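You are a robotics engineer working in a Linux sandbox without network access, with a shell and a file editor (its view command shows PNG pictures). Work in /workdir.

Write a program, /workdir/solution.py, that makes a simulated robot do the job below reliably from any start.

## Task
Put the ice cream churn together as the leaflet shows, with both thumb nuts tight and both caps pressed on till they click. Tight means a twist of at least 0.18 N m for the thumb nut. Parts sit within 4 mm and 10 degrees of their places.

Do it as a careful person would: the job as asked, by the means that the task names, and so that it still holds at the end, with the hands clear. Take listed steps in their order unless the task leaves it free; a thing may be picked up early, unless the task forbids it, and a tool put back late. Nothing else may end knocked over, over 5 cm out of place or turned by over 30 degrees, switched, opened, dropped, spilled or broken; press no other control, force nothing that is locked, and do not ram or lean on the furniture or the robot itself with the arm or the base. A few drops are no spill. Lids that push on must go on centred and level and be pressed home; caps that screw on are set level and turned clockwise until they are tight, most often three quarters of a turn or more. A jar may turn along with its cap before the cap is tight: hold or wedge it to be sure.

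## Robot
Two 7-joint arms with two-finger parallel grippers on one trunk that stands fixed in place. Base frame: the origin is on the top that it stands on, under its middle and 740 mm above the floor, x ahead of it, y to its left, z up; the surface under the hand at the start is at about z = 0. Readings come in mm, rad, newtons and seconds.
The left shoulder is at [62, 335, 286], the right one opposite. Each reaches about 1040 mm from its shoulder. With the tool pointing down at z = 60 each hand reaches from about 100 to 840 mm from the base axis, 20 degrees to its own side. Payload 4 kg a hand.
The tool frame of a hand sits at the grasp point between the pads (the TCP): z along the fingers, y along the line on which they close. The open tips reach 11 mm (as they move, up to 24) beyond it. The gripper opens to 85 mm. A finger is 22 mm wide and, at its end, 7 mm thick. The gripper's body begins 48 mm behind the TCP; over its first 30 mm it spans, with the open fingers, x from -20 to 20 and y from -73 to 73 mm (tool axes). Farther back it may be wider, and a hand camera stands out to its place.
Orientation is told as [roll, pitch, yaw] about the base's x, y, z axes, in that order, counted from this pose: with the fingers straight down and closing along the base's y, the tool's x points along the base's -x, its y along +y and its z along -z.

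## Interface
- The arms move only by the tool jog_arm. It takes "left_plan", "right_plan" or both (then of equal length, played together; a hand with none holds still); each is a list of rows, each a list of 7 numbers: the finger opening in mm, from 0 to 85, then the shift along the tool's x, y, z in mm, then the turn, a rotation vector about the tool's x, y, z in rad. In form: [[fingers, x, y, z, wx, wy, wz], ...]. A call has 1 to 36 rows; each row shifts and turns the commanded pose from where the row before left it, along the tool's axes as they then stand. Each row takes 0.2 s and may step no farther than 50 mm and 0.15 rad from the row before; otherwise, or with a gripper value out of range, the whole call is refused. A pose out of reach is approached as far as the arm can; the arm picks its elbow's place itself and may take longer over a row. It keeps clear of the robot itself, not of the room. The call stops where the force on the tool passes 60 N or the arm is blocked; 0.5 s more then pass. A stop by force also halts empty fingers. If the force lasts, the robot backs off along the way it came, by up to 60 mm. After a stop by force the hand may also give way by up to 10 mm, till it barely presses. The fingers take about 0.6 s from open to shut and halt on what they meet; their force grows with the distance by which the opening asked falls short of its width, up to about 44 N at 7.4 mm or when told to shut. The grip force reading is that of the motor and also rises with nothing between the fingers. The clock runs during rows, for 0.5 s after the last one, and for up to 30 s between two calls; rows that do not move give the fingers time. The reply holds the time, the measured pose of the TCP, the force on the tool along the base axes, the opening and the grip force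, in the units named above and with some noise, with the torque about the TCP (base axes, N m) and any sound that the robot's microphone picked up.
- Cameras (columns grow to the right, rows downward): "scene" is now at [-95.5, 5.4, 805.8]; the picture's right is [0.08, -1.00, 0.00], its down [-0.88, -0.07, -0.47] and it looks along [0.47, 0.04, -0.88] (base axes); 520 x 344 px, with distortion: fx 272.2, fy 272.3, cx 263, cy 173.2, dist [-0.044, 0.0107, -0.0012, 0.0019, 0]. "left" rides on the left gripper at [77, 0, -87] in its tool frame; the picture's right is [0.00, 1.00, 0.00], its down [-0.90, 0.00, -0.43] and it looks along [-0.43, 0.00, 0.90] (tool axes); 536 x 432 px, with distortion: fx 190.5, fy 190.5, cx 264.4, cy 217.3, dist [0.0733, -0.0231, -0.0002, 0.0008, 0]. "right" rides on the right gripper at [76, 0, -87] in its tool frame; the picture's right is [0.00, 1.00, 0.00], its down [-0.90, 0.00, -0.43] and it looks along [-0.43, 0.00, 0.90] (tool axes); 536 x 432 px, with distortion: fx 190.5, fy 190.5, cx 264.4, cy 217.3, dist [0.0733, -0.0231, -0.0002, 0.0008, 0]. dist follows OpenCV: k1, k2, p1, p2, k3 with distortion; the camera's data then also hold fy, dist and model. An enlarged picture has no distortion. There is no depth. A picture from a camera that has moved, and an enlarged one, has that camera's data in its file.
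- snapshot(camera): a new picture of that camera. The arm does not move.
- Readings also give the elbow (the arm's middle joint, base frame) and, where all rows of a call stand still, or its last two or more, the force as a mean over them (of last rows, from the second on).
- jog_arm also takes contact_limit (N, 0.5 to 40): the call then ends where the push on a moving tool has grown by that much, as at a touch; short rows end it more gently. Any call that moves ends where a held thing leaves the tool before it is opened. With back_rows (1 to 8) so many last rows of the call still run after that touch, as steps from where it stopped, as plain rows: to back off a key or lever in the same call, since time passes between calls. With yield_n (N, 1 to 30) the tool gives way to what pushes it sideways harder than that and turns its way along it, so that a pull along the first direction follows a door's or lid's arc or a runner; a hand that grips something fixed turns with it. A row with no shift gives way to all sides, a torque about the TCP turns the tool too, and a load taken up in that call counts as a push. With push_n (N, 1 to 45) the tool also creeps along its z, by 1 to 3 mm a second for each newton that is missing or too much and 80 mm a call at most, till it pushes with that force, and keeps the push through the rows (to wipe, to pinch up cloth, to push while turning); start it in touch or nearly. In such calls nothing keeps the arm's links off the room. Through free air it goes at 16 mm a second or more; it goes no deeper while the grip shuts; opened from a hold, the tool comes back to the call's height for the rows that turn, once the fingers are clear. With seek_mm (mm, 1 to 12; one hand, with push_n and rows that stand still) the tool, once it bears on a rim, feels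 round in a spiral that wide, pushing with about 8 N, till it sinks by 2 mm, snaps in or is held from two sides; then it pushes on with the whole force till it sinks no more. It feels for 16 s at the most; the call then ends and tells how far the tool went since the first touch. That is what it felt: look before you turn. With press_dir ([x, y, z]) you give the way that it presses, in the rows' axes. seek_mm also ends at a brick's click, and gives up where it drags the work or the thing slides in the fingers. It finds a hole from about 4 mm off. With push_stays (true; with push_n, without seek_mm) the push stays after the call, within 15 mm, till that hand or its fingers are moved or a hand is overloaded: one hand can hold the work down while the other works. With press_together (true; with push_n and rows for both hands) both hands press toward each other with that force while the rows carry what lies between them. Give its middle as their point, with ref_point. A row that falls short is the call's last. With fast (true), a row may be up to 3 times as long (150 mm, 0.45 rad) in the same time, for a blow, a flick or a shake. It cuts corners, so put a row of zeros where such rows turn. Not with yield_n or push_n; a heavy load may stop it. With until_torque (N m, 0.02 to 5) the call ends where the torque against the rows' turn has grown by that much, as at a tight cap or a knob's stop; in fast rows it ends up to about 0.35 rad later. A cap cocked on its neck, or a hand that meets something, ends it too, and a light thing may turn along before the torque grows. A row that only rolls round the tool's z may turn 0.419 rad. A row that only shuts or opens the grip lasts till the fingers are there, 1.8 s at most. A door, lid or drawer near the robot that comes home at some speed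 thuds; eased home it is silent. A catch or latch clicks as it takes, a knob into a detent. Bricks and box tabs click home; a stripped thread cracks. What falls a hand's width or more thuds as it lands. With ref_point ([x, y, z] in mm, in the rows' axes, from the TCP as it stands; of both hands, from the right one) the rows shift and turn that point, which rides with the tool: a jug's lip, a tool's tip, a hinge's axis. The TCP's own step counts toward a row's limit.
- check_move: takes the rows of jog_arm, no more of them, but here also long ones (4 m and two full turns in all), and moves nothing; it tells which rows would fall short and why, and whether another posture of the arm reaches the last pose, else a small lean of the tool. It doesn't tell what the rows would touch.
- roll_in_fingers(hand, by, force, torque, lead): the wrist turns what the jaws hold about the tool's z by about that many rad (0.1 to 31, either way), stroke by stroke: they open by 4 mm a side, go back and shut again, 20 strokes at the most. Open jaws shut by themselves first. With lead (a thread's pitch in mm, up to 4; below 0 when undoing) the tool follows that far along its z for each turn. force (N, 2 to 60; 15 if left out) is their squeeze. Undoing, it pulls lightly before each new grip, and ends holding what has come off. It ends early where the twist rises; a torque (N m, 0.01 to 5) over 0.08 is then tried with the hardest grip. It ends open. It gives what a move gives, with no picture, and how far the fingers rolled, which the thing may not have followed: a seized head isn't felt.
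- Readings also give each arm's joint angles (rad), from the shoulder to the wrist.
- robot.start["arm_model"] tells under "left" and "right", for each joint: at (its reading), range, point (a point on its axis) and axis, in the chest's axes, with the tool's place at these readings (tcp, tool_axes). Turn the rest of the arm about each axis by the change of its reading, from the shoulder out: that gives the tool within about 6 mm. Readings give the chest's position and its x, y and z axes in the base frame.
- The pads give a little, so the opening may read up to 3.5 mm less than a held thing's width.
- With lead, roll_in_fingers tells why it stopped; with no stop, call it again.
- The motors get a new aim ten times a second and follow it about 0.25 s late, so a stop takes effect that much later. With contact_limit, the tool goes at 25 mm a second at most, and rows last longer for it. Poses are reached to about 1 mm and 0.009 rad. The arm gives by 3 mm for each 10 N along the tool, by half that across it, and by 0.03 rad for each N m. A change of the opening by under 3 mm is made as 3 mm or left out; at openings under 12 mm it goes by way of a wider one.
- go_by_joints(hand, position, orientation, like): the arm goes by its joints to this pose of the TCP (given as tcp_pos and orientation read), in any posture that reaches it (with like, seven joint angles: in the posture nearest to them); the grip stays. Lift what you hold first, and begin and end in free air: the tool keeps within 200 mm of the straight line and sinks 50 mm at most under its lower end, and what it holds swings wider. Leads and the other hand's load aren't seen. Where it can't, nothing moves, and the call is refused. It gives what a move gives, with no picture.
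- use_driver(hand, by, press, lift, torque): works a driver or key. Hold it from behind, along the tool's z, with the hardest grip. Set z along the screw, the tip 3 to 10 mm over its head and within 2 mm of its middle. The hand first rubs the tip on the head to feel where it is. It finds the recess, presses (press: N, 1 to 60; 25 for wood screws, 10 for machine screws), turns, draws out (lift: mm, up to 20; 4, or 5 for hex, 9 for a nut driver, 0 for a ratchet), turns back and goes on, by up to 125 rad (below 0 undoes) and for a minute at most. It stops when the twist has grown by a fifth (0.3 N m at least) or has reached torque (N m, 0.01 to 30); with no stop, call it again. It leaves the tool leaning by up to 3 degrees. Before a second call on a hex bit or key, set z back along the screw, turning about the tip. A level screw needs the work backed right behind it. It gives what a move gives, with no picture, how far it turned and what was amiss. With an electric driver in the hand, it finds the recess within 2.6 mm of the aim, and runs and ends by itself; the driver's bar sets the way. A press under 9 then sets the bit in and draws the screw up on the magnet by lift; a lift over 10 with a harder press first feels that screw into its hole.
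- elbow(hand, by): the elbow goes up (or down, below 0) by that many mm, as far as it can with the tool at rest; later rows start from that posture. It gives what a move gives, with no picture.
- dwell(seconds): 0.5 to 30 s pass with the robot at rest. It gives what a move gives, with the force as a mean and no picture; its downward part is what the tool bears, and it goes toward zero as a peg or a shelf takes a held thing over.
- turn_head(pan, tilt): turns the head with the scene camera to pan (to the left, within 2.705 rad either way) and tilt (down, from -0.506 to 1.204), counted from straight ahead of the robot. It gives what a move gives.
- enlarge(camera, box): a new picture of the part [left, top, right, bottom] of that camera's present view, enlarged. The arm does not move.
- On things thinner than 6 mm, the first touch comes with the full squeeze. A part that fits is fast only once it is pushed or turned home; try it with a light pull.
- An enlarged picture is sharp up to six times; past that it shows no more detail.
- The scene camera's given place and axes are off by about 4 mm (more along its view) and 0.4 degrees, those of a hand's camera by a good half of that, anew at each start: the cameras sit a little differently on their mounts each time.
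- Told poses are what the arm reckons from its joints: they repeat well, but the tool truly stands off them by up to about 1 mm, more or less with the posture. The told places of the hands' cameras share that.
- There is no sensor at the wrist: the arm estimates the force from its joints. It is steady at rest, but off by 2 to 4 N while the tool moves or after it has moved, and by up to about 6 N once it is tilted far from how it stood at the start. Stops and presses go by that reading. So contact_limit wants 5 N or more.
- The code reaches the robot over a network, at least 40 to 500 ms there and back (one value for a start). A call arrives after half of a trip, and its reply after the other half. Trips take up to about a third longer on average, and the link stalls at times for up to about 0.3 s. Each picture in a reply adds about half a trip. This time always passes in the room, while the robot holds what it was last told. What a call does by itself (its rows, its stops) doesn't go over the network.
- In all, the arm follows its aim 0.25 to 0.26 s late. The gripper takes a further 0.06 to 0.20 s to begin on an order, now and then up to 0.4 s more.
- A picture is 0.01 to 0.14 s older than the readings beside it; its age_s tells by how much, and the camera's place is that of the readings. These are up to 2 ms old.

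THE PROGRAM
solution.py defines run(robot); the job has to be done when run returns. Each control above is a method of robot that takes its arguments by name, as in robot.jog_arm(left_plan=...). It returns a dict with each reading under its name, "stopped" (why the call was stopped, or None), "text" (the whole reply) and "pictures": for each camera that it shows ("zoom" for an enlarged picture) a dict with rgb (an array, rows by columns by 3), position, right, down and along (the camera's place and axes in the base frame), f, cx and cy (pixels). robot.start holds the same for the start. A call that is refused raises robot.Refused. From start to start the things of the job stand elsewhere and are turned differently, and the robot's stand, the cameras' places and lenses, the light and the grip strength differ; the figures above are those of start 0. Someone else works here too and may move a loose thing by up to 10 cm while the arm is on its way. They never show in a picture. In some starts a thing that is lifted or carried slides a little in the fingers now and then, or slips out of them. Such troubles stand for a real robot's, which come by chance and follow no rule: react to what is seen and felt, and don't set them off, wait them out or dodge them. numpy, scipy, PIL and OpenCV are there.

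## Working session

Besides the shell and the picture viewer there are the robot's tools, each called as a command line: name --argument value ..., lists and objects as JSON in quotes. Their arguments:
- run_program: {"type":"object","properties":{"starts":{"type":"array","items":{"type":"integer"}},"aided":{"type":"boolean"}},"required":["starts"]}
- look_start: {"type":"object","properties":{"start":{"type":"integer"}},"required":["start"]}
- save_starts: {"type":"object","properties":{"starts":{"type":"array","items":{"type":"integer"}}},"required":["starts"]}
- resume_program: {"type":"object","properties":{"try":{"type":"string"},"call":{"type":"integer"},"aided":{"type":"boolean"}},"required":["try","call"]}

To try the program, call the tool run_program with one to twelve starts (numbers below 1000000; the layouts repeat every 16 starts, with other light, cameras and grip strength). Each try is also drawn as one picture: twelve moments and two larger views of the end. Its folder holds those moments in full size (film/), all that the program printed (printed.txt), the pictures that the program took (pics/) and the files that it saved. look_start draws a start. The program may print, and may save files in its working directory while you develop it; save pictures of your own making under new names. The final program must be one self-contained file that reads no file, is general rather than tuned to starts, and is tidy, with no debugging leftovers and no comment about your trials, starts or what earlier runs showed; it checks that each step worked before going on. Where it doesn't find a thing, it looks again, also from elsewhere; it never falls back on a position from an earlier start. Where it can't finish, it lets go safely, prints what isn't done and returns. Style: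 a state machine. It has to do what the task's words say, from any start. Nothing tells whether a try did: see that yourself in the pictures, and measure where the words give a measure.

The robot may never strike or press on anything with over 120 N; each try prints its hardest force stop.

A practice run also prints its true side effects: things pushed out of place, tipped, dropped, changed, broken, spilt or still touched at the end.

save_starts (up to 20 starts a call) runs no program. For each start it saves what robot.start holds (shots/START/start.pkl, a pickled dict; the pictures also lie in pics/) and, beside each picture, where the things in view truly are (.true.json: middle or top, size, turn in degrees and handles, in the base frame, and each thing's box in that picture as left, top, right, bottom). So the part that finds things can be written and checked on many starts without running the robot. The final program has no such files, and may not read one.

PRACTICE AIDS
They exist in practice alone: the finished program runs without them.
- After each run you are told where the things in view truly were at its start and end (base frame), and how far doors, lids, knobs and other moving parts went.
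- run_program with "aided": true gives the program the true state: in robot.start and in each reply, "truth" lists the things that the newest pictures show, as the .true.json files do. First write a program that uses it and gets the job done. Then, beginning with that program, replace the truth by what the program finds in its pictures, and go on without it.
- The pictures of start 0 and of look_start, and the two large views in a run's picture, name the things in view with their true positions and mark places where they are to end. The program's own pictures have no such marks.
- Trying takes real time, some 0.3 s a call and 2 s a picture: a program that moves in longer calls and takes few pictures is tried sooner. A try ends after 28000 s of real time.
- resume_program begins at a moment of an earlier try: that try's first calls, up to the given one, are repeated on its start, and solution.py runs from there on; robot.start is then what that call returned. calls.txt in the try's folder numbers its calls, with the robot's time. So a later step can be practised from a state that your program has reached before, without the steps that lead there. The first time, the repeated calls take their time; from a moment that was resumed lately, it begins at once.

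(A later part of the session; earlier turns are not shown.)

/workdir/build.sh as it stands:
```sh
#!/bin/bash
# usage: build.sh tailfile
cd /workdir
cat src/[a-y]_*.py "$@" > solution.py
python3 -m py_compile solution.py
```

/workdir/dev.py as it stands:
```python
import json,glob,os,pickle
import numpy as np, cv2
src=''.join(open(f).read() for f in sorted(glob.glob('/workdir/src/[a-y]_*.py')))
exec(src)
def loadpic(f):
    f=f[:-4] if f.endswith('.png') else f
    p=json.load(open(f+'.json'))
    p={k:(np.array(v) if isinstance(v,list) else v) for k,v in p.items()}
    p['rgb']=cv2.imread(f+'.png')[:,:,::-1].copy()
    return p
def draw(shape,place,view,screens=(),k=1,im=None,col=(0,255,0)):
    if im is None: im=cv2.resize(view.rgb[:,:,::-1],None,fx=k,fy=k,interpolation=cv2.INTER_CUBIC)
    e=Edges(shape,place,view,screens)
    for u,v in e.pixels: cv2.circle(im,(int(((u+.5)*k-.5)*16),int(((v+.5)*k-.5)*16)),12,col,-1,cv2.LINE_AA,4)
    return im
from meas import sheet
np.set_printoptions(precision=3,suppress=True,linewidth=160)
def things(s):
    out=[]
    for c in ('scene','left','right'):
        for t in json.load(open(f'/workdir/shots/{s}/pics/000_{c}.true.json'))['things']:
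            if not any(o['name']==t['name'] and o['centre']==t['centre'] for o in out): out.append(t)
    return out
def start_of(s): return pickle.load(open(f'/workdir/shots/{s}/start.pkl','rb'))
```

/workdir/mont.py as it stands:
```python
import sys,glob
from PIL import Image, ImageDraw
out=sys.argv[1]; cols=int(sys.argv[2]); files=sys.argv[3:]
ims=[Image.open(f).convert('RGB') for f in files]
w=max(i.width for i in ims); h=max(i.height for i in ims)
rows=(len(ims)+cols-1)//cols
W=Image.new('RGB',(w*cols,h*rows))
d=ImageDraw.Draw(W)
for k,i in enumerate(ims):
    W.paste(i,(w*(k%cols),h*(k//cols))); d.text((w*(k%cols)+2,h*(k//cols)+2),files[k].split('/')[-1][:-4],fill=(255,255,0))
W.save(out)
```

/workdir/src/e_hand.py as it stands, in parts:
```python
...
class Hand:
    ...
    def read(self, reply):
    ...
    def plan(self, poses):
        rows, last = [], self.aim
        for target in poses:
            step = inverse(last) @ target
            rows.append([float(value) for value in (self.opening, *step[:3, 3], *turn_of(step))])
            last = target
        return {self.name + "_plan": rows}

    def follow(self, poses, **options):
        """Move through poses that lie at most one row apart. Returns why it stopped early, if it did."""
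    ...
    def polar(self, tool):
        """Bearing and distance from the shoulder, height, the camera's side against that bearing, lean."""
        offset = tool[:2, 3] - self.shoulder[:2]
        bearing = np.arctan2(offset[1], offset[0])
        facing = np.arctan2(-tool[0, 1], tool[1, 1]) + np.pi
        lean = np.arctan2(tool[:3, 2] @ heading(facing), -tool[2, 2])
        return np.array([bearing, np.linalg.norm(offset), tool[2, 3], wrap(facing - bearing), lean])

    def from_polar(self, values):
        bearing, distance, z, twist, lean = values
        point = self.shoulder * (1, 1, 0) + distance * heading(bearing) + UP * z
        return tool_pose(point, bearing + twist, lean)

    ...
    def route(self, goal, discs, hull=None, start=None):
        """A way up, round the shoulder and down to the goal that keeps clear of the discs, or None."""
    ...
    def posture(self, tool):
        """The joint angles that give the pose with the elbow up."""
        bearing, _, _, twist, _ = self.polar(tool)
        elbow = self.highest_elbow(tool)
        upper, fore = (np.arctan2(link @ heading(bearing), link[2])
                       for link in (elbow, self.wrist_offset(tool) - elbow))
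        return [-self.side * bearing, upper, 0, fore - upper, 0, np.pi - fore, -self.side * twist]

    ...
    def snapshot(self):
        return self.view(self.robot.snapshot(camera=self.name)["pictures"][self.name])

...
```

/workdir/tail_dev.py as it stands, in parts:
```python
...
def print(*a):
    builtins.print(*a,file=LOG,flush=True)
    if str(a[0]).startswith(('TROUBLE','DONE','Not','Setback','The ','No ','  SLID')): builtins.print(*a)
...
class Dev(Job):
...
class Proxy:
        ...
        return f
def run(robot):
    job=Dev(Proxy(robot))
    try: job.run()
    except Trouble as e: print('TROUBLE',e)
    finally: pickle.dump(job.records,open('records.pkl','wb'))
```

```bash
cd /workdir; for s in 22 26; do echo == $s; grep -E -B2 "Setback" runs/028_start$s/log.txt | cut -c1-380 | head -24; done; ls runs/028_start19 | head -50 | tr '\n' ' '; tail -5 runs/028_start19/calls.txt
```

```text
== 22
PLAN collar right effort 5.5 polar [  1.38 739.11  25.88   0.04   0.2 ] spot None call 218 t 470.1
    * 221 right hand out of reach, approached as far as the arm can: row 5 (row 5: the arm would meet the other arm; short by 26.0 mm and 0.0 rad)
Setback: the right hand was stopped: out of reach.
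PLAN collar right effort 5.3 polar [  1.38 739.12  25.88   0.56   0.2 ] spot None call 222 t 488.9
    * 223 right hand out of reach, approached as far as the arm can: row 8 (row 8: the arm would meet the other arm; short by 12.0 mm and 0.0 rad)
Setback: the right hand was stopped: out of reach.
--
[55] held thumb nut 0.7 at [309.7 -20.4   0.1] 45.1 moved [ 0.2 -0.   0.2] [-0. -1. -0.] | true-mine [-0.6 -1.5 -0.1] yaw 104.0 tilt 1 z [0.0, 16.0]
    * 277 stopped in row 5 (right hand): the held thing left the tool; the commanded pose is now the measured one
Setback: the thumb nut slipped out of the right hand.
--
[60] held thumb nut 0.74 at [162.3 191.3 181. ] 62.6 moved [-0.1 -0.   0.2] [-0.   0.2 -0. ] | true-mine [-0.3 -0.4 -0. ] yaw 149.0 tilt 0 z [181.0, 197.0]
    * 295 right hand out of reach, approached as far as the arm can: row 1 (row 1: the arm would meet the other arm; short by 5.0 mm and 0.0 rad)
Setback: the right hand was stopped: out of reach.
    * 296 right hand out of reach, approached as far as the arm can: row 1 (row 1: the arm would meet the other arm; short by 8.0 mm and 0.0 rad)
Setback: the right hand was stopped: out of reach.
    * 297 right hand out of reach, approached as far as the arm can: row 1 (row 1: the arm would meet the other arm; short by 8.0 mm and 0.0 rad)
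Setback: the right hand was stopped: out of reach.
    * 298 right hand out of reach, approached as far as the arm can: row 1 (row 1: the arm would meet the other arm; short by 8.0 mm and 0.0 rad)
Setback: the right hand was stopped: out of reach.
    * 299 right hand out of reach, approached as far as the arm can: row 1 (row 1: the arm would meet the other arm; short by 8.0 mm and 0.0 rad)
Setback: the right hand was stopped: out of reach.
    * 300 right hand out of reach, approached as far as the arm can: row 1 (row 1: the arm would meet the other arm; short by 8.0 mm and 0.0 rad)
Setback: the right hand was stopped: out of reach.
== 26
PLAN scraper left effort 8.2 polar [ -1.54 555.34  88.54   2.32   0.  ] spot None call 104 t 218.3
    * 105 left hand out of reach, approached as far as the arm can: row 14 (row 14: the arm would meet the other arm; short by 4.0 mm and 0.017 rad)
Setback: the left hand was stopped: out of reach.
PLAN scraper left effort 12.2 polar [ -1.54 555.34  88.54   2.32   0.  ] spot None call 106 t 223.8
    * 107 left hand out of reach, approached as far as the arm can: row 6 (row 6: the arm would meet the other arm; short by 21.0 mm and 0.0 rad)
Setback: the left hand was stopped: out of reach.
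PLAN scraper left effort 13.2 polar [ -1.53 550.88  90.89  -0.83   0.4 ] spot [131. -89.] call 108 t 227.3
    * 109 left hand out of reach, approached as far as the arm can: row 35 (row 35: the arm would meet the other arm; short by 30.0 mm and 0.0 rad)
Setback: the left hand was stopped: out of reach.
--
PLAN scraper left effort 15.5 polar [ -1.54 555.34  88.54   2.32   0.  ] spot None call 153 t 325.7
    * 154 left hand out of reach, approached as far as the arm can: row 18 (row 18: the arm would meet the other arm; short by 14.0 mm and 0.07 rad)
Setback: the left hand was stopped: out of reach.
--
  viewpoint [-30.  -0.   0.] 0.379
    * 449 stopped in row 4 (left hand): the held thing left the tool; the commanded pose is now the measured one
Setback: the grip cap slipped out of the left hand.
calls.txt film film.png fit000.jpg fit001.jpg fit002.jpg fit003.jpg fit003b.jpg fit004.jpg fit005.jpg fit006.jpg fit007.jpg fit008.jpg fit009.jpg fit010.jpg fit011.jpg fit012.jpg fit013.jpg fit014.jpg log.txt pics printed.txt records.pkl solution.py 110 205.1 s jog_arm
111 205.9 s jog_arm
112 206.6 s jog_arm
113 207.4 s jog_arm
114 208.1 s jog_arm
```

```bash
cd /workdir; python3 - <<'EOF'
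from dev import *
s=start_of(3)
for n in ('left','right'):
    m=s['arm_model'][n]
    for k,v in m.items(): print(n,k,np.array(v).round(3).tolist())
EOF
python3 - <<'EOF'
s=open('/workdir/tail_dev.py').read()
s=s[:s.index('def run(robot):')]
open('/workdir/tail_base.py','w').write(s)
EOF
cat > tail_x.py <<'EOF'
def run(robot):
    P=Proxy(robot); P.start=dict(robot.start)
    P.start['pictures']={n:robot.snapshot(camera=n)['pictures'][n] for n in ('left','right')}
    job=Dev(P)
    for h in job.hands.values(): builtins.print(h.name,h.joints,h.elbow,h.polar(h.tool),np.array(h.posture(h.tool)))
    builtins.print(robot.start['text'])
    h=job.hands['left']
    poses=h.route(h.from_polar((-1.35,618,141,-1.01,0)),np.array(job.fixtures+[(241,134,110,183)]))
    builtins.print(robot.check_move(**h.plan(poses[:36]))['text'])
    builtins.print(robot.check_move(**h.plan(poses[:10]))['text'])
    for k in range(0,len(poses),3):
        st=h.follow(poses[k:k+3]); builtins.print(k,h.polar(h.tool),h.joints,h.elbow,st)
        if st: break
EOF
./build.sh tail_base.py tail_x.py
```

```text
left at [0.04, 0.461, 0.618, 1.35, -0.264, 1.411, -2.573]
left range [[-3.054, 3.054], [-2.199, 2.199], [-3.054, 3.054], [0.035, 2.531], [-3.054, 3.054], [-2.042, 2.042], [-3.054, 3.054]]
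left point [[60.0, 330.0, -128.3], [60.2, 335.4, 0.0], [153.9, 338.0, 188.5], [250.5, 328.9, 375.3], [426.9, 434.5, 340.8], [515.1, 490.8, 324.2], [515.4, 490.7, 156.7]]
left axis [[0.0, 0.0, -1.0], [0.04, 0.999, 0.0], [0.444, -0.018, 0.896], [-0.486, 0.835, 0.258], [0.832, 0.532, -0.157], [-0.539, 0.842, -0.0], [0.001, 0.001, -1.0]]Traceback (most recent call last):
  File "<stdin>", line 5, in <module>
numpy._core._exceptions._UFuncOutputCastingError: Cannot cast ufunc 'multiply' output from dtype('float64') to dtype('bool') with casting rule 'same_kind'
```

resume_program --try "028_start19" --call 101

```text
start 19: the program ran to its end; ended at 202 s after 11 calls; force stops 0; side effects: none; picture: runs/029_start19/film.png
truly, at the start (base frame, mm): churn tub middle [241.0, 134.0, 81.0], turned -52.0 degrees; cream can middle [390.0, -98.0, 53.0], turned -22.0 degrees; dasher shaft middle [81.0, -152.0, 83.0], turned 45.0 degrees; can lid middle [297.0, -201.0, 13.0], turned -50.0 degrees; wooden scraper middle [198.0, -269.0, 51.0], turned 45.0 degrees; wooden scraper middle [156.0, -226.0, 51.0], turned 45.0 degrees; bridge bar middle [555.0, 436.0, 5.0], turned 41.0 degrees; bearing collar middle [491.0, 69.0, 4.0], turned 101.0 degrees; crank arm middle [548.0, 228.0, 37.0], turned -164.0 degrees; crank grip middle [577.0, 367.0, 25.0], turned -104.0 degrees; thumb nut middle [475.0, 164.0, 8.0], turned -171.0 degrees; thumb nut middle [668.0, 156.0, 8.0], turned -114.0 degrees; shaft cap middle [380.0, 49.0, 9.0], turned -81.0 degrees; grip cap middle [298.0, 259.0, 8.0], turned -68.0 degrees; leaflet middle [417.0, 507.0, 133.0], turned 43.0 degrees
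truly, at the end (base frame, mm): churn tub middle [241.0, 134.0, 81.0], turned -52.0 degrees; cream can middle [241.0, 134.0, 65.0], turned 53.0 degrees; dasher shaft middle [241.0, 134.0, 99.0], turned 128.0 degrees; can lid middle [297.0, -201.0, 13.0], turned -50.0 degrees; wooden scraper middle [156.0, -226.0, 51.0], turned 45.0 degrees; bridge bar middle [555.0, 436.0, 5.0], turned 41.0 degrees; bearing collar middle [491.0, 69.0, 4.0], turned 101.0 degrees; crank arm middle [548.0, 228.0, 37.0], turned -164.0 degrees; crank grip middle [577.0, 367.0, 25.0], turned -104.0 degrees; thumb nut middle [475.0, 164.0, 8.0], turned -171.0 degrees; thumb nut middle [668.0, 156.0, 8.0], turned -114.0 degrees; shaft cap middle [380.0, 49.0, 9.0], turned -81.0 degrees; grip cap middle [298.0, 259.0, 8.0], turned -68.0 degrees
left [ 0.59 -0.01 -0.22  2.08 -0.    1.09  0.09] [ 57.1 339.1 707. ] [ -0.84 267.85 247.9   -0.06  -0.01] [ 0.84 -0.01  0.    2.08  0.    1.08  0.06]
right [ 0.13  0.29  0.79  1.23 -0.21  1.71  0.22] [ 185.1 -322.1  687.9] [ -0.4  410.96 417.5    0.01  -0.01] [-0.4   0.24  0.    1.22  0.    1.68  0.01]
4.29 times; it has an f, cx and cy of its own
every row is in reach
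every row is in reach
0 [ -0.92 322.26 247.7   -0.21  -0.01] [ 0.66  0.12 -0.28  1.94  0.04  1.09  0.17] [100.9 304.9 703.9] None
3 [ -1.04 402.72 248.3   -0.42  -0.  ] [ 0.75  0.3  -0.36  1.72  0.12  1.14  0.32] [154.  249.8 688.1] None
6 [ -1.15 483.98 247.7   -0.65  -0.01] [ 0.87  0.5  -0.43  1.45  0.21  1.25  0.47] [192.  181.9 656.9] None
9 [ -1.27 564.95 247.5   -0.86  -0.01] [ 1.03  0.7  -0.48  1.11  0.31  1.4   0.66] [202.9 101.8 608.9] None
12 [ -1.35 618.95 247.7   -1.01  -0.  ] [ 1.16  0.85 -0.51  0.82  0.37  1.54  0.83] [191.   43.9 566.1] None
15 [ -1.35 619.06 177.3   -1.01  -0.  ] [ 0.94  1.15 -1.33  0.97  1.09  1.63  0.48] [294.2  29.2 464. ] None
18 [ -1.35 618.92 141.6   -1.01   0.  ] [ 0.92  1.19 -1.31  1.03  1.1   1.56  0.46] [302.1  28.  450. ] None
```

View /workdir/runs/028_start19/film.png

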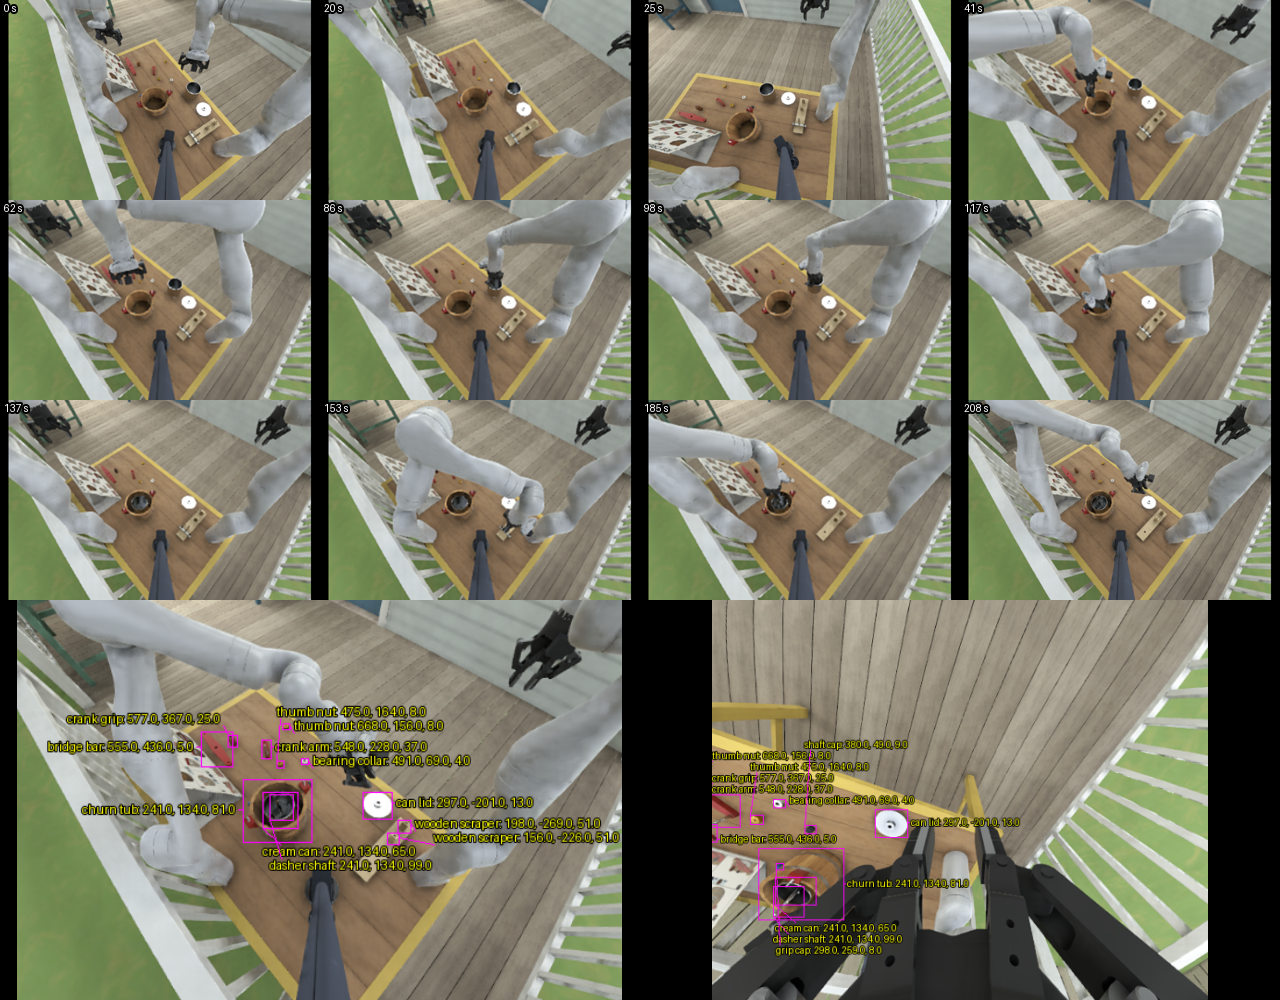

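```bash
cd /workdir; grep -B7 -A8 -m1 "scraper did not" runs/028_start16/log.txt | cut -c1-200; sed -n '/PLAN crank grip/,$p' runs/028_start16/log.txt | cut -c1-190 | grep -v "viewpoint" | head -75
```

```text
[16] held scraper 0.61 at [ 199.1 -268.8   20.5] -135.5 moved [-1.   0.1 -1.5] [-0.1 -0.3 -0. ] | true-mine [-1.2 -0.3  2. ] yaw 45.0 tilt 0 z [22.0, 79.0]
  viewpoint [-30. -35.   0.] 0.339
[17] locate dasher 0.87 at [414.5   5.8  15.9] -65.5 moved [ 0.1  0.  -0. ] [ 0.  -0.2 -0. ] | true-mine [-0.3 -0.   0.1] yaw 114.0 tilt 0 z [16.0, 183.0]
[18] held scraper 0.7 at [446.2  19.7 141. ] -65.3 moved [-0.  -0.  -0.3] [-0.  -0.3 -0. ] | true-mine [-0.2 -0.9  2.5] yaw 115.0 tilt 1 z [143.0, 200.0]
[19] held scraper 0.6 at [427.4 -23.5 106. ] -65.3 moved [ 0.3 -0.   0. ] [-0.  -0.3 -0. ] | true-mine [-0.4 -0.7  1.5] yaw 115.0 tilt 1 z [108.0, 165.0]
  down False off seat [-0.1 -0.2 -2.3] force [-0.1 -0.5  2.2]
  down False off seat [ 0.6 -1.6 -3. ] force [ 0.  -1.3  6.9]
The scraper did not go in.
  viewpoint [-30. -35.   0.] 0.338
[20] locate dasher 0.86 at [414.8   5.5  15.9] -64.8 moved [ 0.4  0.1 -0. ] [ 0.1 -0.2  0.6] | true-mine [-0.4  0.1  0.1] yaw 115.0 tilt 0 z [16.0, 183.0]
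[21] held scraper 0.71 at [447.8  19.  140.8] -65.3 moved [-0.3  0.2  0.1] [ 0.2  0.4 -0. ] | true-mine [ 0.3 -0.8  1.7] yaw 115.0 tilt 1 z [143.0, 200.0]
[22] held scraper 0.63 at [428.7 -23.7 106. ] -65.0 moved [0.7 0.  0.2] [ 0.  -0.5 -0. ] | true-mine [-0.6 -0.6  1.5] yaw 115.0 tilt 1 z [108.0, 165.0]
  down True off seat [ 0.5  0.7 -1.9] force [ 0.7 -1.4  0.9]
[23] seated scraper 0.93 at [428.9 -22.4  51.1] -64.9 moved [-0.2  1.1  1. ] [ 1.4  0.2 -0.1] | true-mine [-1.4  0.8 -1.5] yaw 115.0 tilt 0 z [50.0, 107.0]
PLAN scraper left effort 7.4 polar [ -1.41 562.71  88.54   2.2    0.  ] spot None call 147 t 292.9
[24] locate scraper 0.7 at [ 156.  -226.4   22. ] 44.7 moved [-0.2 -0.3 -0. ] [ 0.   0.  -0.3] | true-mine [-0.   0.4  0.5] yaw 45.0 tilt 0 z [22.0, 79.0]
PLAN crank grip left effort 2.1 polar [  0.08 471.55  37.82  -0.01   0.  ] spot None call 375 t 1275.2
[80] locate crank grip 0.91 at [536.  365.6  -0. ] -71.0 moved [-0.2  1.2 -0. ] [0. 0. 0.] | true-mine [-1.  -0.6  0. ] yaw -71.0 tilt 0 z [0.0, 50.0]
[81] locate crank grip 0.9 at [535.9 365.5  -0.1] -71.0 moved [ 0.  -0.1 -0.1] [ 0. -0.  0.] | true-mine [-0.9 -0.5  0.1] yaw -71.0 tilt 0 z [0.0, 50.0]
gap 27.2 force [ 1.  -1.4 -0.1] tool [-0.05  0.09 -0.46]
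[82] held crank grip 0.93 at [535.8 365.7  -0.5] 4.0 moved [-0.1  0.2 -0.4] [ 0.  -0.1  0. ] | true-mine [-0.8 -0.7  0.5] yaw -71.0 tilt 0 z [0.0, 50.0]
[83] locate crank arm 0.71 at [415.8   4.6 155.9] -64.1 moved [ 3.4  0.2 -0. ] [0.3 0.3 0.1] | true-mine [-1.5  0.9 -0.7] yaw -64.0 tilt 2 z [154.0, 231.0]
[84] held crank grip 0.93 at [421.8 -28.7 250.9] -49.1 moved [ 0. -0.  0.] [-0. -0.  0.] | true-mine [-0.7  0.5  0.1] yaw -125.0 tilt 0 z [251.0, 301.0]
[85] held crank grip 0.92 at [444.6 -55.  239.2] -49.1 moved [0. 0. 0.] [ 0. -0. -0.] | true-mine [-0.8  0.2  0.8] yaw -125.0 tilt 1 z [239.0, 290.0]
  down False off seat [ 0.6 -0.1 -3.5] force [ 1.  -2.9  6.7]
  down False off seat [ 1.  -1.  -4.6] force [ 1.2 -3.7  8.7]
The crank grip did not go in.
[86] locate crank arm 0.69 at [415.9   4.7 155.9] -63.8 moved [-0.   0.1 -0. ] [-0.1 -0.1  0.3] | true-mine [-0.7  0.7 -0.8] yaw -64.0 tilt 2 z [154.0, 231.0]
[87] held crank grip 0.91 at [424.3 -31.5 250.8] -49.2 moved [-0.9  0.1  0.5] [ 0.3  2.4 -0. ] | true-mine [-0.9  0.4  0.3] yaw -125.0 tilt 3 z [250.0, 302.0]
[88] held crank grip 0.91 at [444.9 -54.8 240.6] -48.7 moved [-0.1  0.1 -0. ] [0.1 0.1 0. ] | true-mine [-0.8 -0.1  0.4] yaw -125.0 tilt 0 z [241.0, 291.0]
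  down False off seat [-0.1 -0.6 -3.1] force [ 1.8 -0.6  4.6]
  down False off seat [ 0.1 -0.9 -4.1] force [ 2.1 -2.1  7.1]
The crank grip did not go in.
[89] locate crank arm 0.75 at [414.8   6.8 155.9] -64.3 moved [-2.3 -0.1 -0. ] [ 0.4  0.3 -0.5] | true-mine [-0.2  0.  -0.6] yaw -65.0 tilt 2 z [154.0, 231.0]
[90] held crank grip 0.89 at [424.5 -31.3 249.8] -49.1 moved [-0.8  0.   0.4] [-0.   2.5 -0. ] | true-mine [-0.3  0.   0.2] yaw -126.0 tilt 3 z [249.0, 301.0]
[91] held crank grip 0.9 at [442.9 -51.8 238.7] -49.6 moved [-0.2  0.  -0. ] [ 0.   0.2 -0. ] | true-mine [-1.  -0.1  0.3] yaw -126.0 tilt 0 z [239.0, 289.0]
  down False off seat [-1.  -0.3 -1.5] force [ 2.1 -2.8  2.5]
  down False off seat [-0.2 -0.8 -2.7] force [ 1.5 -2.7  6.9]
The crank grip did not go in.
[92] locate crank arm 0.74 at [415.5   5.7 155.8] -64.9 moved [1.3 0.2 0. ] [-0.4 -0.2 -0.6] | true-mine [-0.8  1.   0.3] yaw -65.0 tilt 1 z [154.0, 231.0]
[93] held crank grip 0.89 at [423.6 -30.5 250. ] -49.5 moved [ 0.5 -0.   0.5] [-0.1 -0.7 -0. ] | true-mine [-0.5  0.2  0. ] yaw -126.0 tilt 0 z [250.0, 300.0]
[94] held crank grip 0.88 at [441.6 -54.2 239.2] -50.0 moved [-0. -0. -0.] [-0.  0. -0.] | true-mine [-0.7  0.1 -0.2] yaw -127.0 tilt 0 z [239.0, 290.0]
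  down False off seat [ 1.3 -2.6 -3.7] force [ 1.4 -2.4  6.9]
  down False off seat [ 1.5 -2.8 -4.2] force [ 1.3 -2.2  9.1]
The crank grip did not go in.
[95] locate crank arm 0.73 at [415.5   5.3 155.9] -66.2 moved [ 0.4 -0.2  0. ] [ 0.   0.4 -1.3] | true-mine [-1.3  1.  -0.5] yaw -67.0 tilt 2 z [154.0, 231.0]
[96] held crank grip 0.88 at [424.  -30.6 249.4] -50.0 moved [-0.9 -0.   0.4] [ 0.   2.5 -0. ] | true-mine [-0.5  0.4 -0.4] yaw -127.0 tilt 3 z [249.0, 300.0]
[97] held crank grip 0.9 at [441.9 -57.2 239.1] -50.9 moved [-0.3  0.  -0.1] [0.  0.2 0. ] | true-mine [-0.9  0.4  0.9] yaw -128.0 tilt 1 z [239.0, 290.0]
  down True off seat [ 0.5 -0.1 -1.6] force [-1.4  2.2  0.9]
[98] seated crank grip 0.73 at [442.5 -58.  169.2] -51.2 moved [ 1.8 -1.1 -0.9] [ 0.6  1.  -0. ] | true-mine [-1.6  0.5 -1.2] yaw -128.0 tilt 3 z [167.0, 219.0]
PLAN grip cap left effort 3.3 polar [ -0.28 648.33  24.87  -0.07   0.  ] spot None call 449 t 1421.6
[99] locate grip cap 0.89 at [688.7 149.5  -0. ] -170.0 moved [-0.8 -0.4 -0. ] [-0. -0.  0.] | true-mine [-0.7 -0.5  0. ] yaw -170.0 tilt 0 z [0.0, 16.0]
[100] locate grip cap 0.68 at [688.8 149.5  -0.1] -170.0 moved [-0.1  0.1 -0. ] [-0. -0.  0.] | true-mine [-0.8 -0.5  0.1] yaw -170.0 tilt 0 z [0.0, 16.0]
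gap 15.7 force [ 0.8 -0.3 -0.1] tool [ 0.38  0.23 -0.4 ]
[101] held grip cap 0.68 at [688.1 150.2  -1.7] -20.3 moved [-0.9  0.2 -1.6] [ 0.   0.3 -0. ] | true-mine [-0.1 -0.2  1.7] yaw -169.0 tilt 0 z [0.0, 16.0]
[102] locate crank arm 0.87 at [417.2   2.6 155.9] -67.2 moved [3.1 0.5 0. ] [-0.1 -0.3 -1. ] | true-mine [-1.4  1.6 -0.7] yaw -67.0 tilt 3 z [153.0, 231.0]
[103] held grip cap 0.65 at [423.2 -32.2 249.4] -51.3 moved [-0.2  0.  -0.2] [ 0.1  0.2 -0. ] | true-mine [-0.2 -0.8  1.6] yaw 159.0 tilt 0 z [251.0, 267.0]
[104] held grip cap 0.65 at [442.1 -58.8 239.5] -52.1 moved [0.1 0.  0.1] [0.1 0.  0. ] | true-mine [-0.1 -1.2  1.5] yaw 159.0 tilt 0 z [241.0, 257.0]
  down False off seat [-0.2 -0.1 -3.6] force [-0.3  2.4  3.7]
  down False off seat [ 0.2 -0.3 -3.9] force [0.  1.6 6.3]
The grip cap did not go in.
[105] locate crank arm 0.96 at [416.8   2.7 155.9] -66.5 moved [-0.2 -0.3 -0. ] [0.1 0.  0.7] | true-mine [-1.4  1.5 -0.7] yaw -67.0 tilt 3 z [153.0, 231.0]
[106] held grip cap 0.64 at [424.2 -34.3 249.2] -52.2 moved [-0.1  0.  -0.1] [ 0. -0.  0.] | true-mine [ 0.7 -1.6  1.8] yaw 159.0 tilt 0 z [251.0, 267.0]
[107] held grip cap 0.66 at [443.1 -58.3 239.2] -51.7 moved [0.1 0.  0.1] [0.1 0.  0. ] | true-mine [-0.2 -0.6  1.8] yaw 159.0 tilt 0 z [241.0, 257.0]
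  down False off seat [ 0.  -0.  -3.5] force [-0.1  1.2  3.3]
  down False off seat [ 0.7 -0.1 -4. ] force [0.1 0.9 6.1]
The grip cap did not go in.
[108] locate crank arm 0.89 at [416.6   3.1 155.9] -66.2 moved [-0.5 -0.   0. ] [0.  0.4 0.3] | true-mine [-1.3  1.2 -0.5] yaw -67.0 tilt 3 z [153.0, 231.0]
[109] held grip cap 0.64 at [424.1 -34.4 249.5] -51.6 moved [-0.1  0.  -0.1] [ 0.  0. -0.] | true-mine [-0.1 -0.5  1.5] yaw 159.0 tilt 0 z [251.0, 267.0]
[110] held grip cap 0.66 at [443.4 -56.4 238.8] -51.1 moved [0.  0.  0.1] [ 0.  0. -0.] | true-mine [-0.4 -0.6  2.2] yaw 160.0 tilt 0 z [240.0, 257.0]
  down False off seat [ 0.8 -1.  -3.1] force [ 0.8 -2.7  4.7]
  down False off seat [ 1.3 -1.  -3.5] force [ 1.7 -3.3  8.8]
The grip cap did not go in.
[111] locate crank arm 0.89 at [416.3   3.1 155.9] -64.9 moved [-0.1 -0.3 -0. ] [-0.  -0.1  1.3] | true-mine [-0.7  1.9 -0.5] yaw -65.0 tilt 3 z [153.0, 231.0]
[112] held grip cap 0.65 at [424.3 -34.9 248.6] -51.4 moved [-0.1  0.  -0.1] [ 0.  0. -0.] | true-mine [ 0.7 -1.1  2.4] yaw 159.0 tilt 1 z [251.0, 267.0]
[113] held grip cap 0.65 at [442.9 -57.2 239.5] -50.1 moved [0.1 0.  0.1] [0. 0. 0.] | true-mine [ 0.1 -0.9  1.5] yaw 161.0 tilt 1 z [241.0, 258.0]
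  down False off seat [ 0.3 -1.1 -3.3] force [-0.2  0.8  4.7]
    * 507 heard: pop
  down False off seat [ 0.5 -2.1 -4.3] force [ 0.7 -0.6  7. ]
The grip cap did not go in.
    * 509 heard: snap
[114] locate crank arm 0.84 at [416.9   3.  155.9] -66.5 moved [0.4 0.4 0. ] [ 0.   0.1 -1.5] | true-mine [-1.5  1.4 -0.5] yaw -67.0 tilt 3 z [153.0, 231.0]
[115] held grip cap 0.66 at [425.1 -34.4 249.5] -50.0 moved [-0.1  0.  -0.1] [ 0.  0. -0.] | true-mine [-0.  -0.6  1.5] yaw 161.0 tilt 0 z [251.0, 267.0]
[116] held grip cap 0.68 at [443.3 -60.1 239.3] -51.4 moved [ 0.1 -0.   0.1] [ 0.   0.1 -0. ] | true-mine [-0.3 -0.9  1.7] yaw 159.0 tilt 0 z [241.0, 257.0]
  down True off seat [-0.7  1.8 -0.4] force [-1.2  1.8 -1.4]
[117] seated grip cap 0.74 at [442.2 -58.2 219.4] -51.4 moved [-0.9 -0.7 -0.6] [ 0.5  1.3 -0. ] | true-mine [-0.3  0.4  0.6] yaw 170.0 tilt 3 z [219.0, 236.0]
The churn is put together.
```

```bash
cd /workdir; for s in 19 22 24 26; do echo == $s; grep -E -A1 "SLID" runs/028_start$s/log.txt | grep -v "^--" | cut -c1-190 | paste - - | cut -c1-230; done; echo; grep -B9 -A3 "slipped" runs/028_start26/log.txt | cut -c1-190;  grep -B6 -A3 "slipped" runs/028_start22/log.txt | cut -c1-190; grep -h -E "roll|tighten|press|heard|seated thumb" runs/028_start{16,26}/log.txt | cut -c1-170
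```

```text
== 19
  SLID 0.49431536 0.7385957	[4] held cream can 0.74 at [325.5 163.9 209. ] 127.9 moved [-0.   0.5 -2.5] [0.3 0.4 0. ] | true-mine [ 0.5 -0.1 -0. ] yaw 52.0 tilt 0 z [209.0, 316.0]
== 22
  SLID 0.29192144 0.8257403	[4] held cream can 0.83 at [237.2 110.2 208.7] 93.3 moved [ 0.   0.7 -3.8] [ 0.5 -0.1 -0. ] | true-mine [-0.5 -0.1  0.3] yaw 0.0 tilt 1 z [208.0, 316.0]
== 24
  SLID 0.23759495 0.81842995	[4] held cream can 0.82 at [ 124.1 -178.   205.8] -89.8 moved [-0.4  0.8 -4.8] [ 0.6  0.1 -0. ] | true-mine [ 0.2 -0.8  0.2] yaw 150.0 tilt 1 z [205.0, 313.0]
  SLID 0.45746118 0.72032386	[24] held scraper 0.72 at [ 209.7 -235.4   91.8] -90.0 moved [-5.6  0.1 -4.7] [0.1 4.2 0. ] | true-mine [ 0.3 -2.6  1.8] yaw -90.0 tilt 2 z [93.0, 151.0]
  SLID 0.484889 0.7575992	[27] held scraper 0.76 at [ 244.7 -213.8  143.7] -90.5 moved [ 3.3 -0.3  2.3] [-0.2 -1.8 -0. ] | true-mine [ 0.1 -0.1 -0.1] yaw -91.0 tilt 2 z [143.0, 201.0]
== 26
  SLID 0.42499882 0.6541059	[17] held scraper 0.65 at [131.2 -88.4  56.6] -60.0 moved [-0.7 -0.3 -3.6] [-0.1  0.2 -0. ] | true-mine [ 0.7 -0.7  0.9] yaw -60.0 tilt 1 z [57.0, 114.0]
  SLID 0.1810175 0.56612414	[82] held shaft cap 0.57 at [299.4   4.9 203.2] -60.4 moved [-0.2 -0.1  1.7] [-0.  0.  0.] | true-mine [ 0.5 -0.8  1.8] yaw -164.0 tilt 0 z [205.0, 223.0]
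  SLID 0.11971018 0.51802474	[83] held shaft cap 0.52 at [313.7 -19.8 195.3] -60.4 moved [ 0.1 -0.   3.4] [-0.  -0.7 -0. ] | true-mine [ 0.3 -0.3  1.7] yaw -164.0 tilt 0 z [197.0, 215.0]
  SLID 0.20890443 0.9170941	[92] held crank grip 0.92 at [253.1  51.7 250.3] -60.7 moved [1.1 0.1 0.7] [ 0.2 -3.8  0. ] | true-mine [-0.1 -0.1  0.7] yaw 88.0 tilt 4 z [249.0, 302.0]

  down True off seat [-2.   1.5 -2.3] force [ 1.9 -1.9  1.8]
[94] seated crank grip 0.73 at [264.9  26.7 168.1] -60.0 moved [-2.2 -1.  -1.6] [-0.  -1.9 -0. ] | true-mine [ 0.5 -0.5 -0.1] yaw 89.0 tilt 3 z [167.0, 219.0]
PLAN grip cap left effort 2.7 polar [ -0.07 528.5   24.87   0.12   0.  ] spot None call 439 t 1333.9
[95] locate grip cap 0.83 at [592.1 292.6  -0. ] 168.0 moved [ 0.1 -0.6 -0. ] [-0. -0.  0.] | true-mine [-0.1 -0.6  0. ] yaw 168.0 tilt 0 z [0.0, 16.0]
[96] locate grip cap 0.73 at [592.1 292.7  -0. ] 168.0 moved [-0.  -0.1 -0. ] [ 0. -0.  0.] | true-mine [-0.1 -0.7  0. ] yaw 168.0 tilt 0 z [0.0, 16.0]
gap 15.6 force [ 3.  -1.2  0.7] tool [0.46 0.22 0.18]
[97] held grip cap 0.65 at [591.3 292.7  -1.2] 3.1 moved [-0.8 -0.2 -1.2] [ 0. -0.  0.] | true-mine [0.7 0.3 1.2] yaw 168.0 tilt 0 z [0.0, 16.0]
  viewpoint [-30.  -0.   0.] 0.379
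    * 449 stopped in row 4 (left hand): the held thing left the tool; the commanded pose is now the measured one
Setback: the grip cap slipped out of the left hand.
Note: search grip cap last at [591. 292. 127.] -> [([649.0, 310.0, 8.0], 170.0, 0, [0.0, 16.0])] tub [314. -23.] call 452
PLAN grip cap left effort 2.8 polar [ -0.03 584.57  24.87   0.12   0.  ] spot None call 452 t 1359.0
[98] locate grip cap 0.86 at [649.3 310.3  -0. ] 170.0 moved [-0.2 -0.3 -0. ] [-0. -0.  0.] | true-mine [-0.3 -0.3  0. ] yaw 170.0 tilt 0 z [0.0, 16.0]
PLAN thumb nut right effort 3.0 polar [  0.91 397.13  26.97  -0.13   0.  ] spot None call 267 t 594.0
[53] locate thumb nut 0.86 at [309.  -19.6  -0. ] -60.3 moved [-0.3  1.  -0. ] [0. 0. 0.] | true-mine [-1.  -1.4  0. ] yaw 104.0 tilt 0 z [0.0, 16.0]
[54] locate thumb nut 0.72 at [308.9 -19.9  -0.1] -60.3 moved [ 0.2 -0.2 -0.1] [0. 0. 0.] | true-mine [-0.9 -1.1  0.1] yaw 104.0 tilt 0 z [0.0, 16.0]
gap 25.6 force [ 1.5 -0.2 -0.1] tool [ 0.5  -0.66  0.1 ]
[55] held thumb nut 0.7 at [309.7 -20.4   0.1] 45.1 moved [ 0.2 -0.   0.2] [-0. -1. -0.] | true-mine [-0.6 -1.5 -0.1] yaw 104.0 tilt 1 z [0.0, 16.0]
    * 277 stopped in row 5 (right hand): the held thing left the tool; the commanded pose is now the measured one
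Setback: the thumb nut slipped out of the right hand.
Note: search thumb nut last at [309. -21.  30.] -> [([308.0, -22.0, 8.0], 101.0, 0, [0.0, 16.0])] tub [150. 135.] call 280
PLAN thumb nut right effort 2.5 polar [  0.91 395.73  26.97  -0.71   0.  ] spot None call 280 t 624.5
[56] locate thumb nut 0.87 at [309.  -20.6  -0. ] 101.0 moved [ 1.2 -1.3 -0. ] [-0. -0.  0.] | true-mine [-1.  -1.4  0. ] yaw 101.0 tilt 0 z [0.0, 16.0]
    * 272 fingers rolled: 14.992 | strokes: 6
  roll 14.992 False
    * 274 fingers rolled: 13.788 | strokes: 5
  roll 13.788 False
    * 276 fingers rolled: 10.472 | strokes: 6
  roll 10.472 False
    * 278 fingers rolled: 5.969 | strokes: 6 | stopped: the twist at the wrist rose to the torque asked for
  roll 5.969 True
    * 280 fingers rolled: 2.007 | strokes: 3
  tighten (2.007, False)
    * 282 fingers rolled: 2.007 | strokes: 5
  tighten (2.007, False)
[58] seated thumb nut 0.77 at [372.6  97.  148.1] -50.8 moved [-1.5 -0.3  0.3] [ 0. -0. -0.] | true-mine [ 0.4 -0.  -0.1] yaw 137.0 tilt 0 z [148.0, 164.0]
    * 308 fingers rolled: 14.992 | strokes: 6
  roll 14.992 False
    * 310 fingers rolled: 14.992 | strokes: 6
  roll 14.992 False
    * 312 fingers rolled: 10.891 | strokes: 8 | stopped: the twist at the wrist rose to the torque asked for
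  roll 10.891 True
    * 314 fingers rolled: 2.007 | strokes: 2
  tighten (2.007, False)
    * 316 fingers rolled: 2.007 | strokes: 4
  tighten (2.007, False)
[65] seated thumb nut 0.82 at [454.4 -84.2 148.1] -65.4 moved [ 0.7 -0.6  0.3] [-0. -0. -0.] | true-mine [-0.4  0.2 -0.1] yaw -6.0 tilt 0 z [148.0, 164.0]
  press 10 [ 0.6 -0.7 10.1] [ 0.79 -0.6  -0.21] 0
    * 372 heard: snap
  press 18 [-1.5  2.  19. ] [ 0.99 -0.8  -1.31] 1
    * 507 heard: pop
    * 509 heard: snap
    * 297 fingers rolled: 14.992 | strokes: 6
  roll 14.992 False
    * 299 fingers rolled: 13.788 | strokes: 5
  roll 13.788 False
    * 301 fingers rolled: 8.814 | strokes: 5 | stopped: the twist at the wrist rose to the torque asked for
  roll 8.814 True
    * 303 fingers rolled: 1.309 | strokes: 4 | stopped: the twist at the wrist rose to the torque asked for
  tighten (1.309, True)
    * 305 fingers rolled: 0.017 | strokes: 2 | stopped: the twist at the wrist rose to the torque asked for
  tighten (0.017, True)
[63] seated thumb nut 0.83 at [388.3 -88.4 148.3] -43.1 moved [0.9 0.4 0.2] [ 0.2  0.1 -0. ] | true-mine [-0.3  0.5 -0.3] yaw -94.0 tilt 0 z [148.0, 164.0]
    * 332 fingers rolled: 14.992 | strokes: 6
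  roll 14.992 False
    * 334 fingers rolled: 14.486 | strokes: 6
  roll 14.486 False
    * 336 fingers rolled: 8.535 | strokes: 6 | stopped: the twist at the wrist rose to the torque asked for
  roll 8.535 True
    * 338 fingers rolled: 0.367 | strokes: 2 | stopped: the twist at the wrist rose to the torque asked for
  tighten (0.367, True)
    * 340 fingers rolled: 0.995 | strokes: 4 | stopped: the twist at the wrist rose to the torque asked for
  tighten (0.995, True)
[70] seated thumb nut 0.74 at [242.8  47.9 147.9] -43.8 moved [-1.1  2.1 -0.1] [-0. -0.  0.] | true-mine [0.2 0.1 0.1] yaw -47.0 tilt 0 z [148.0, 164.0]
  press 10 [ 1.  -2.3 10.2] [ 0.65 -1.45  0.31] 0
  press 18 [ 0.9 -1.6 17.7] [ 1.05 -1.95  0.11] 0
    * 398 heard: snap
  press 26 [ 1.6 -0.8 25.1] [ 1.25 -2.15 -0.99] 1
    * 423 heard: pop
    * 425 heard: snap
  press 10 [-2.   0.8  9.9] [-0.49  0.85 -1.6 ] 2
  press 18 [-3.1  2.6 17.7] [-0.69  0.25 -3.2 ] 2
  press 26 [-5.5  4.8 26.8] [-1.49  0.35 -4.5 ] 2
  press 34 [-7.3  6.4 33.9] [-2.19  0.45 -4.9 ] 2
  press 40 [-9.8  8.8 41.6] [-2.69  0.45 -5.7 ] 2
  press 45 [-10.2   8.8  45.4] [-2.89  0.55 -6.  ] 2
    * 486 heard: snap
```

```bash
cd /workdir; sed -n '/PLAN shaft cap/,$p' runs/028_start26/log.txt | cut -c1-190 | grep -v -E "viewpoint|locate (shaft|grip|crank g)"; sed -n '472,489p' runs/028_start26/calls.txt | tr '\n' ';'; python3 mont.py m.png 4 runs/028_start26/fit08[0-4].jpg runs/028_start26/fit09[0-4].jpg runs/028_start26/fit10[1-4].jpg runs/028_start16/fit117.jpg  runs/028_start16/fit114.jpg
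```

```text
PLAN shaft cap left effort 2.6 polar [ -0.48 366.44  24.72   0.94   0.  ] spot None call 366 t 1183.8
gap 21.6 force [ 0.6 -2.2 -1.2] tool [-0.26  0.42  0.83]
[80] held shaft cap 0.52 at [389.2 157.2  -1.3] 25.8 moved [-0.8 -0.1 -1.3] [-0.1 -0.4 -0. ] | true-mine [-0.2  0.8  1.3] yaw -79.0 tilt 0 z [0.0, 18.0]
[81] locate dasher 0.88 at [314.1 -20.1  16.1] -45.8 moved [-0.4  0.2  0. ] [ 0.1 -0.  -0.2] | true-mine [ 0.1 -0.1 -0.1] yaw 135.0 tilt 0 z [16.0, 183.0]
  SLID 0.1810175 0.56612414
[82] held shaft cap 0.57 at [299.4   4.9 203.2] -60.4 moved [-0.2 -0.1  1.7] [-0.  0.  0.] | true-mine [ 0.5 -0.8  1.8] yaw -164.0 tilt 0 z [205.0, 223.0]
  SLID 0.11971018 0.51802474
[83] held shaft cap 0.52 at [313.7 -19.8 195.3] -60.4 moved [ 0.1 -0.   3.4] [-0.  -0.7 -0. ] | true-mine [ 0.3 -0.3  1.7] yaw -164.0 tilt 0 z [197.0, 215.0]
  down True off seat [0.4 0.5 1.9] force [ 1.7 -0.4 -0.8]
  press 10 [ 1.  -2.3 10.2] [ 0.65 -1.45  0.31] 0
  press 18 [ 0.9 -1.6 17.7] [ 1.05 -1.95  0.11] 0
    * 398 heard: snap
  press 26 [ 1.6 -0.8 25.1] [ 1.25 -2.15 -0.99] 1
[84] seated shaft cap 0.66 at [313.9 -19.9 171.3] -60.8 moved [ 0.2  0.  -0.7] [0.3 0.1 0. ] | true-mine [ 0.2 -0.1 -0.3] yaw -163.0 tilt 0 z [171.0, 189.0]
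PLAN crank grip left effort 2.0 polar [ -0.26 448.91  37.82  -0.11   0.  ] spot None call 401 t 1256.1
gap 27.2 force [ 1.  -0.1  1.8] tool [-0.09 -0.2  -0.64]
[87] held crank grip 0.9 at [498.7 213.2   0.1] -21.0 moved [-0.1 -0.1  0.1] [ 0.1 -0.3  0. ] | true-mine [-0.7 -0.2 -0.1] yaw 129.0 tilt 0 z [0.0, 50.0]
[88] locate crank arm 0.78 at [313.8 -20.8 156. ] 134.4 moved [-0.3  0.7 -0. ] [-0.3  0.6  0. ] | true-mine [-0.3  1.2 -0.7] yaw 135.0 tilt 2 z [154.0, 231.0]
[89] held crank grip 0.91 at [253.5  52.9 250.7] -60.4 moved [0.1 0.  0.1] [ 0.1 -0.1  0. ] | true-mine [0.4 0.1 0.3] yaw 89.0 tilt 0 z [251.0, 301.0]
[90] held crank grip 0.9 at [266.4  26.2 239.4] -60.4 moved [0. 0. 0.] [ 0.  0. -0.] | true-mine [0.6 0.8 0.6] yaw 89.0 tilt 0 z [239.0, 290.0]
  down False off seat [-1.1  0.5 -3.2] force [ 0.1 -0.1  8.9]
    * 423 heard: pop
  down False off seat [-1.2  0.9 -5. ] force [-0.6  0.9 10.8]
The crank grip did not go in.
    * 425 heard: snap
[91] locate crank arm 0.79 at [315.  -21.9 156. ] 135.0 moved [-1.6 -0.  -0. ] [-0.2  0.5  0.6] | true-mine [-1.   1.4 -0.4] yaw 135.0 tilt 2 z [154.0, 231.0]
  SLID 0.20890443 0.9170941
[92] held crank grip 0.92 at [253.1  51.7 250.3] -60.7 moved [1.1 0.1 0.7] [ 0.2 -3.8  0. ] | true-mine [-0.1 -0.1  0.7] yaw 88.0 tilt 4 z [249.0, 302.0]
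[93] held crank grip 0.93 at [266.8  25.4 238.8] -60.2 moved [0.2 0.1 0.1] [ 0.1 -0.1 -0. ] | true-mine [0.2 0.5 0.2] yaw 89.0 tilt 0 z [239.0, 289.0]
  down True off seat [-2.   1.5 -2.3] force [ 1.9 -1.9  1.8]
[94] seated crank grip 0.73 at [264.9  26.7 168.1] -60.0 moved [-2.2 -1.  -1.6] [-0.  -1.9 -0. ] | true-mine [ 0.5 -0.5 -0.1] yaw 89.0 tilt 3 z [167.0, 219.0]
PLAN grip cap left effort 2.7 polar [ -0.07 528.5   24.87   0.12   0.  ] spot None call 439 t 1333.9
gap 15.6 force [ 3.  -1.2  0.7] tool [0.46 0.22 0.18]
[97] held grip cap 0.65 at [591.3 292.7  -1.2] 3.1 moved [-0.8 -0.2 -1.2] [ 0. -0.  0.] | true-mine [0.7 0.3 1.2] yaw 168.0 tilt 0 z [0.0, 16.0]
    * 449 stopped in row 4 (left hand): the held thing left the tool; the commanded pose is now the measured one
Setback: the grip cap slipped out of the left hand.
Note: search grip cap last at [591. 292. 127.] -> [([649.0, 310.0, 8.0], 170.0, 0, [0.0, 16.0])] tub [314. -23.] call 452
PLAN grip cap left effort 2.8 polar [ -0.03 584.57  24.87   0.12   0.  ] spot None call 452 t 1359.0
gap 15.9 force [ 1.4 -3.3  1.6] tool [-0.07 -0.96  0.18]
[100] held grip cap 0.59 at [648.5 309.1  -1.3] 5.2 moved [-0.8 -0.1 -1.2] [-0.  -0.1 -0. ] | true-mine [ 0.4 -0.   1.3] yaw 170.0 tilt 0 z [0.0, 16.0]
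[101] locate crank arm 0.78 at [310.4 -21.9 156. ] 132.5 moved [3.3 3.2 0.1] [-0.1  0.1 -2.5] | true-mine [ 1.7  1.4 -0.4] yaw 136.0 tilt 3 z [153.0, 231.0]
[102] held grip cap 0.69 at [251.3  51.3 247.7] -59.9 moved [-0.2 -0.  -0.3] [-0. -0.  0.] | true-mine [ 0.7 -0.3  2.3] yaw 105.0 tilt 0 z [250.0, 266.0]
[103] held grip cap 0.68 at [264.9  27.3 238.6] -62.5 moved [-0.  -0.  -0.1] [-0. -0. -0.] | true-mine [ 0.1 -1.3  1.4] yaw 103.0 tilt 0 z [240.0, 257.0]
  down True off seat [ 0.3  0.3 -1.4] force [ 0.3 -0.8  2.4]
  press 10 [-2.   0.8  9.9] [-0.49  0.85 -1.6 ] 2
  press 18 [-3.1  2.6 17.7] [-0.69  0.25 -3.2 ] 2
  press 26 [-5.5  4.8 26.8] [-1.49  0.35 -4.5 ] 2
  press 34 [-7.3  6.4 33.9] [-2.19  0.45 -4.9 ] 2
  press 40 [-9.8  8.8 41.6] [-2.69  0.45 -5.7 ] 2
  press 45 [-10.2   8.8  45.4] [-2.89  0.55 -6.  ] 2
    * 486 heard: snap
[104] seated grip cap 0.64 at [265.2  26.2 218.9] -62.5 moved [ 1.5  0.4 -0.8] [ 0.1 -0.6  0. ] | true-mine [-0.2 -0.3  0.1] yaw 103.0 tilt 2 z [219.0, 236.0]
The churn is put together.
472 1397.9 s jog_arm;473 1399.7 s jog_arm;474 1402.0 s jog_arm;475 1405.3 s jog_arm;476 1407.7 s jog_arm;477 1409.6 s jog_arm;478 1411.5 s jog_arm;479 1414.0 s jog_arm;480 1416.3 s jog_arm;481 1418.6 s jog_arm;482 1421.1 s jog_arm;483 1423.4 s jog_arm;484 1425.7 s jog_arm;485 1428.1 s jog_arm;486 1430.8 s jog_arm;487 1432.5 s jog_arm;488 1432.8 s enlarge;489 1439.1 s jog_arm;
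```

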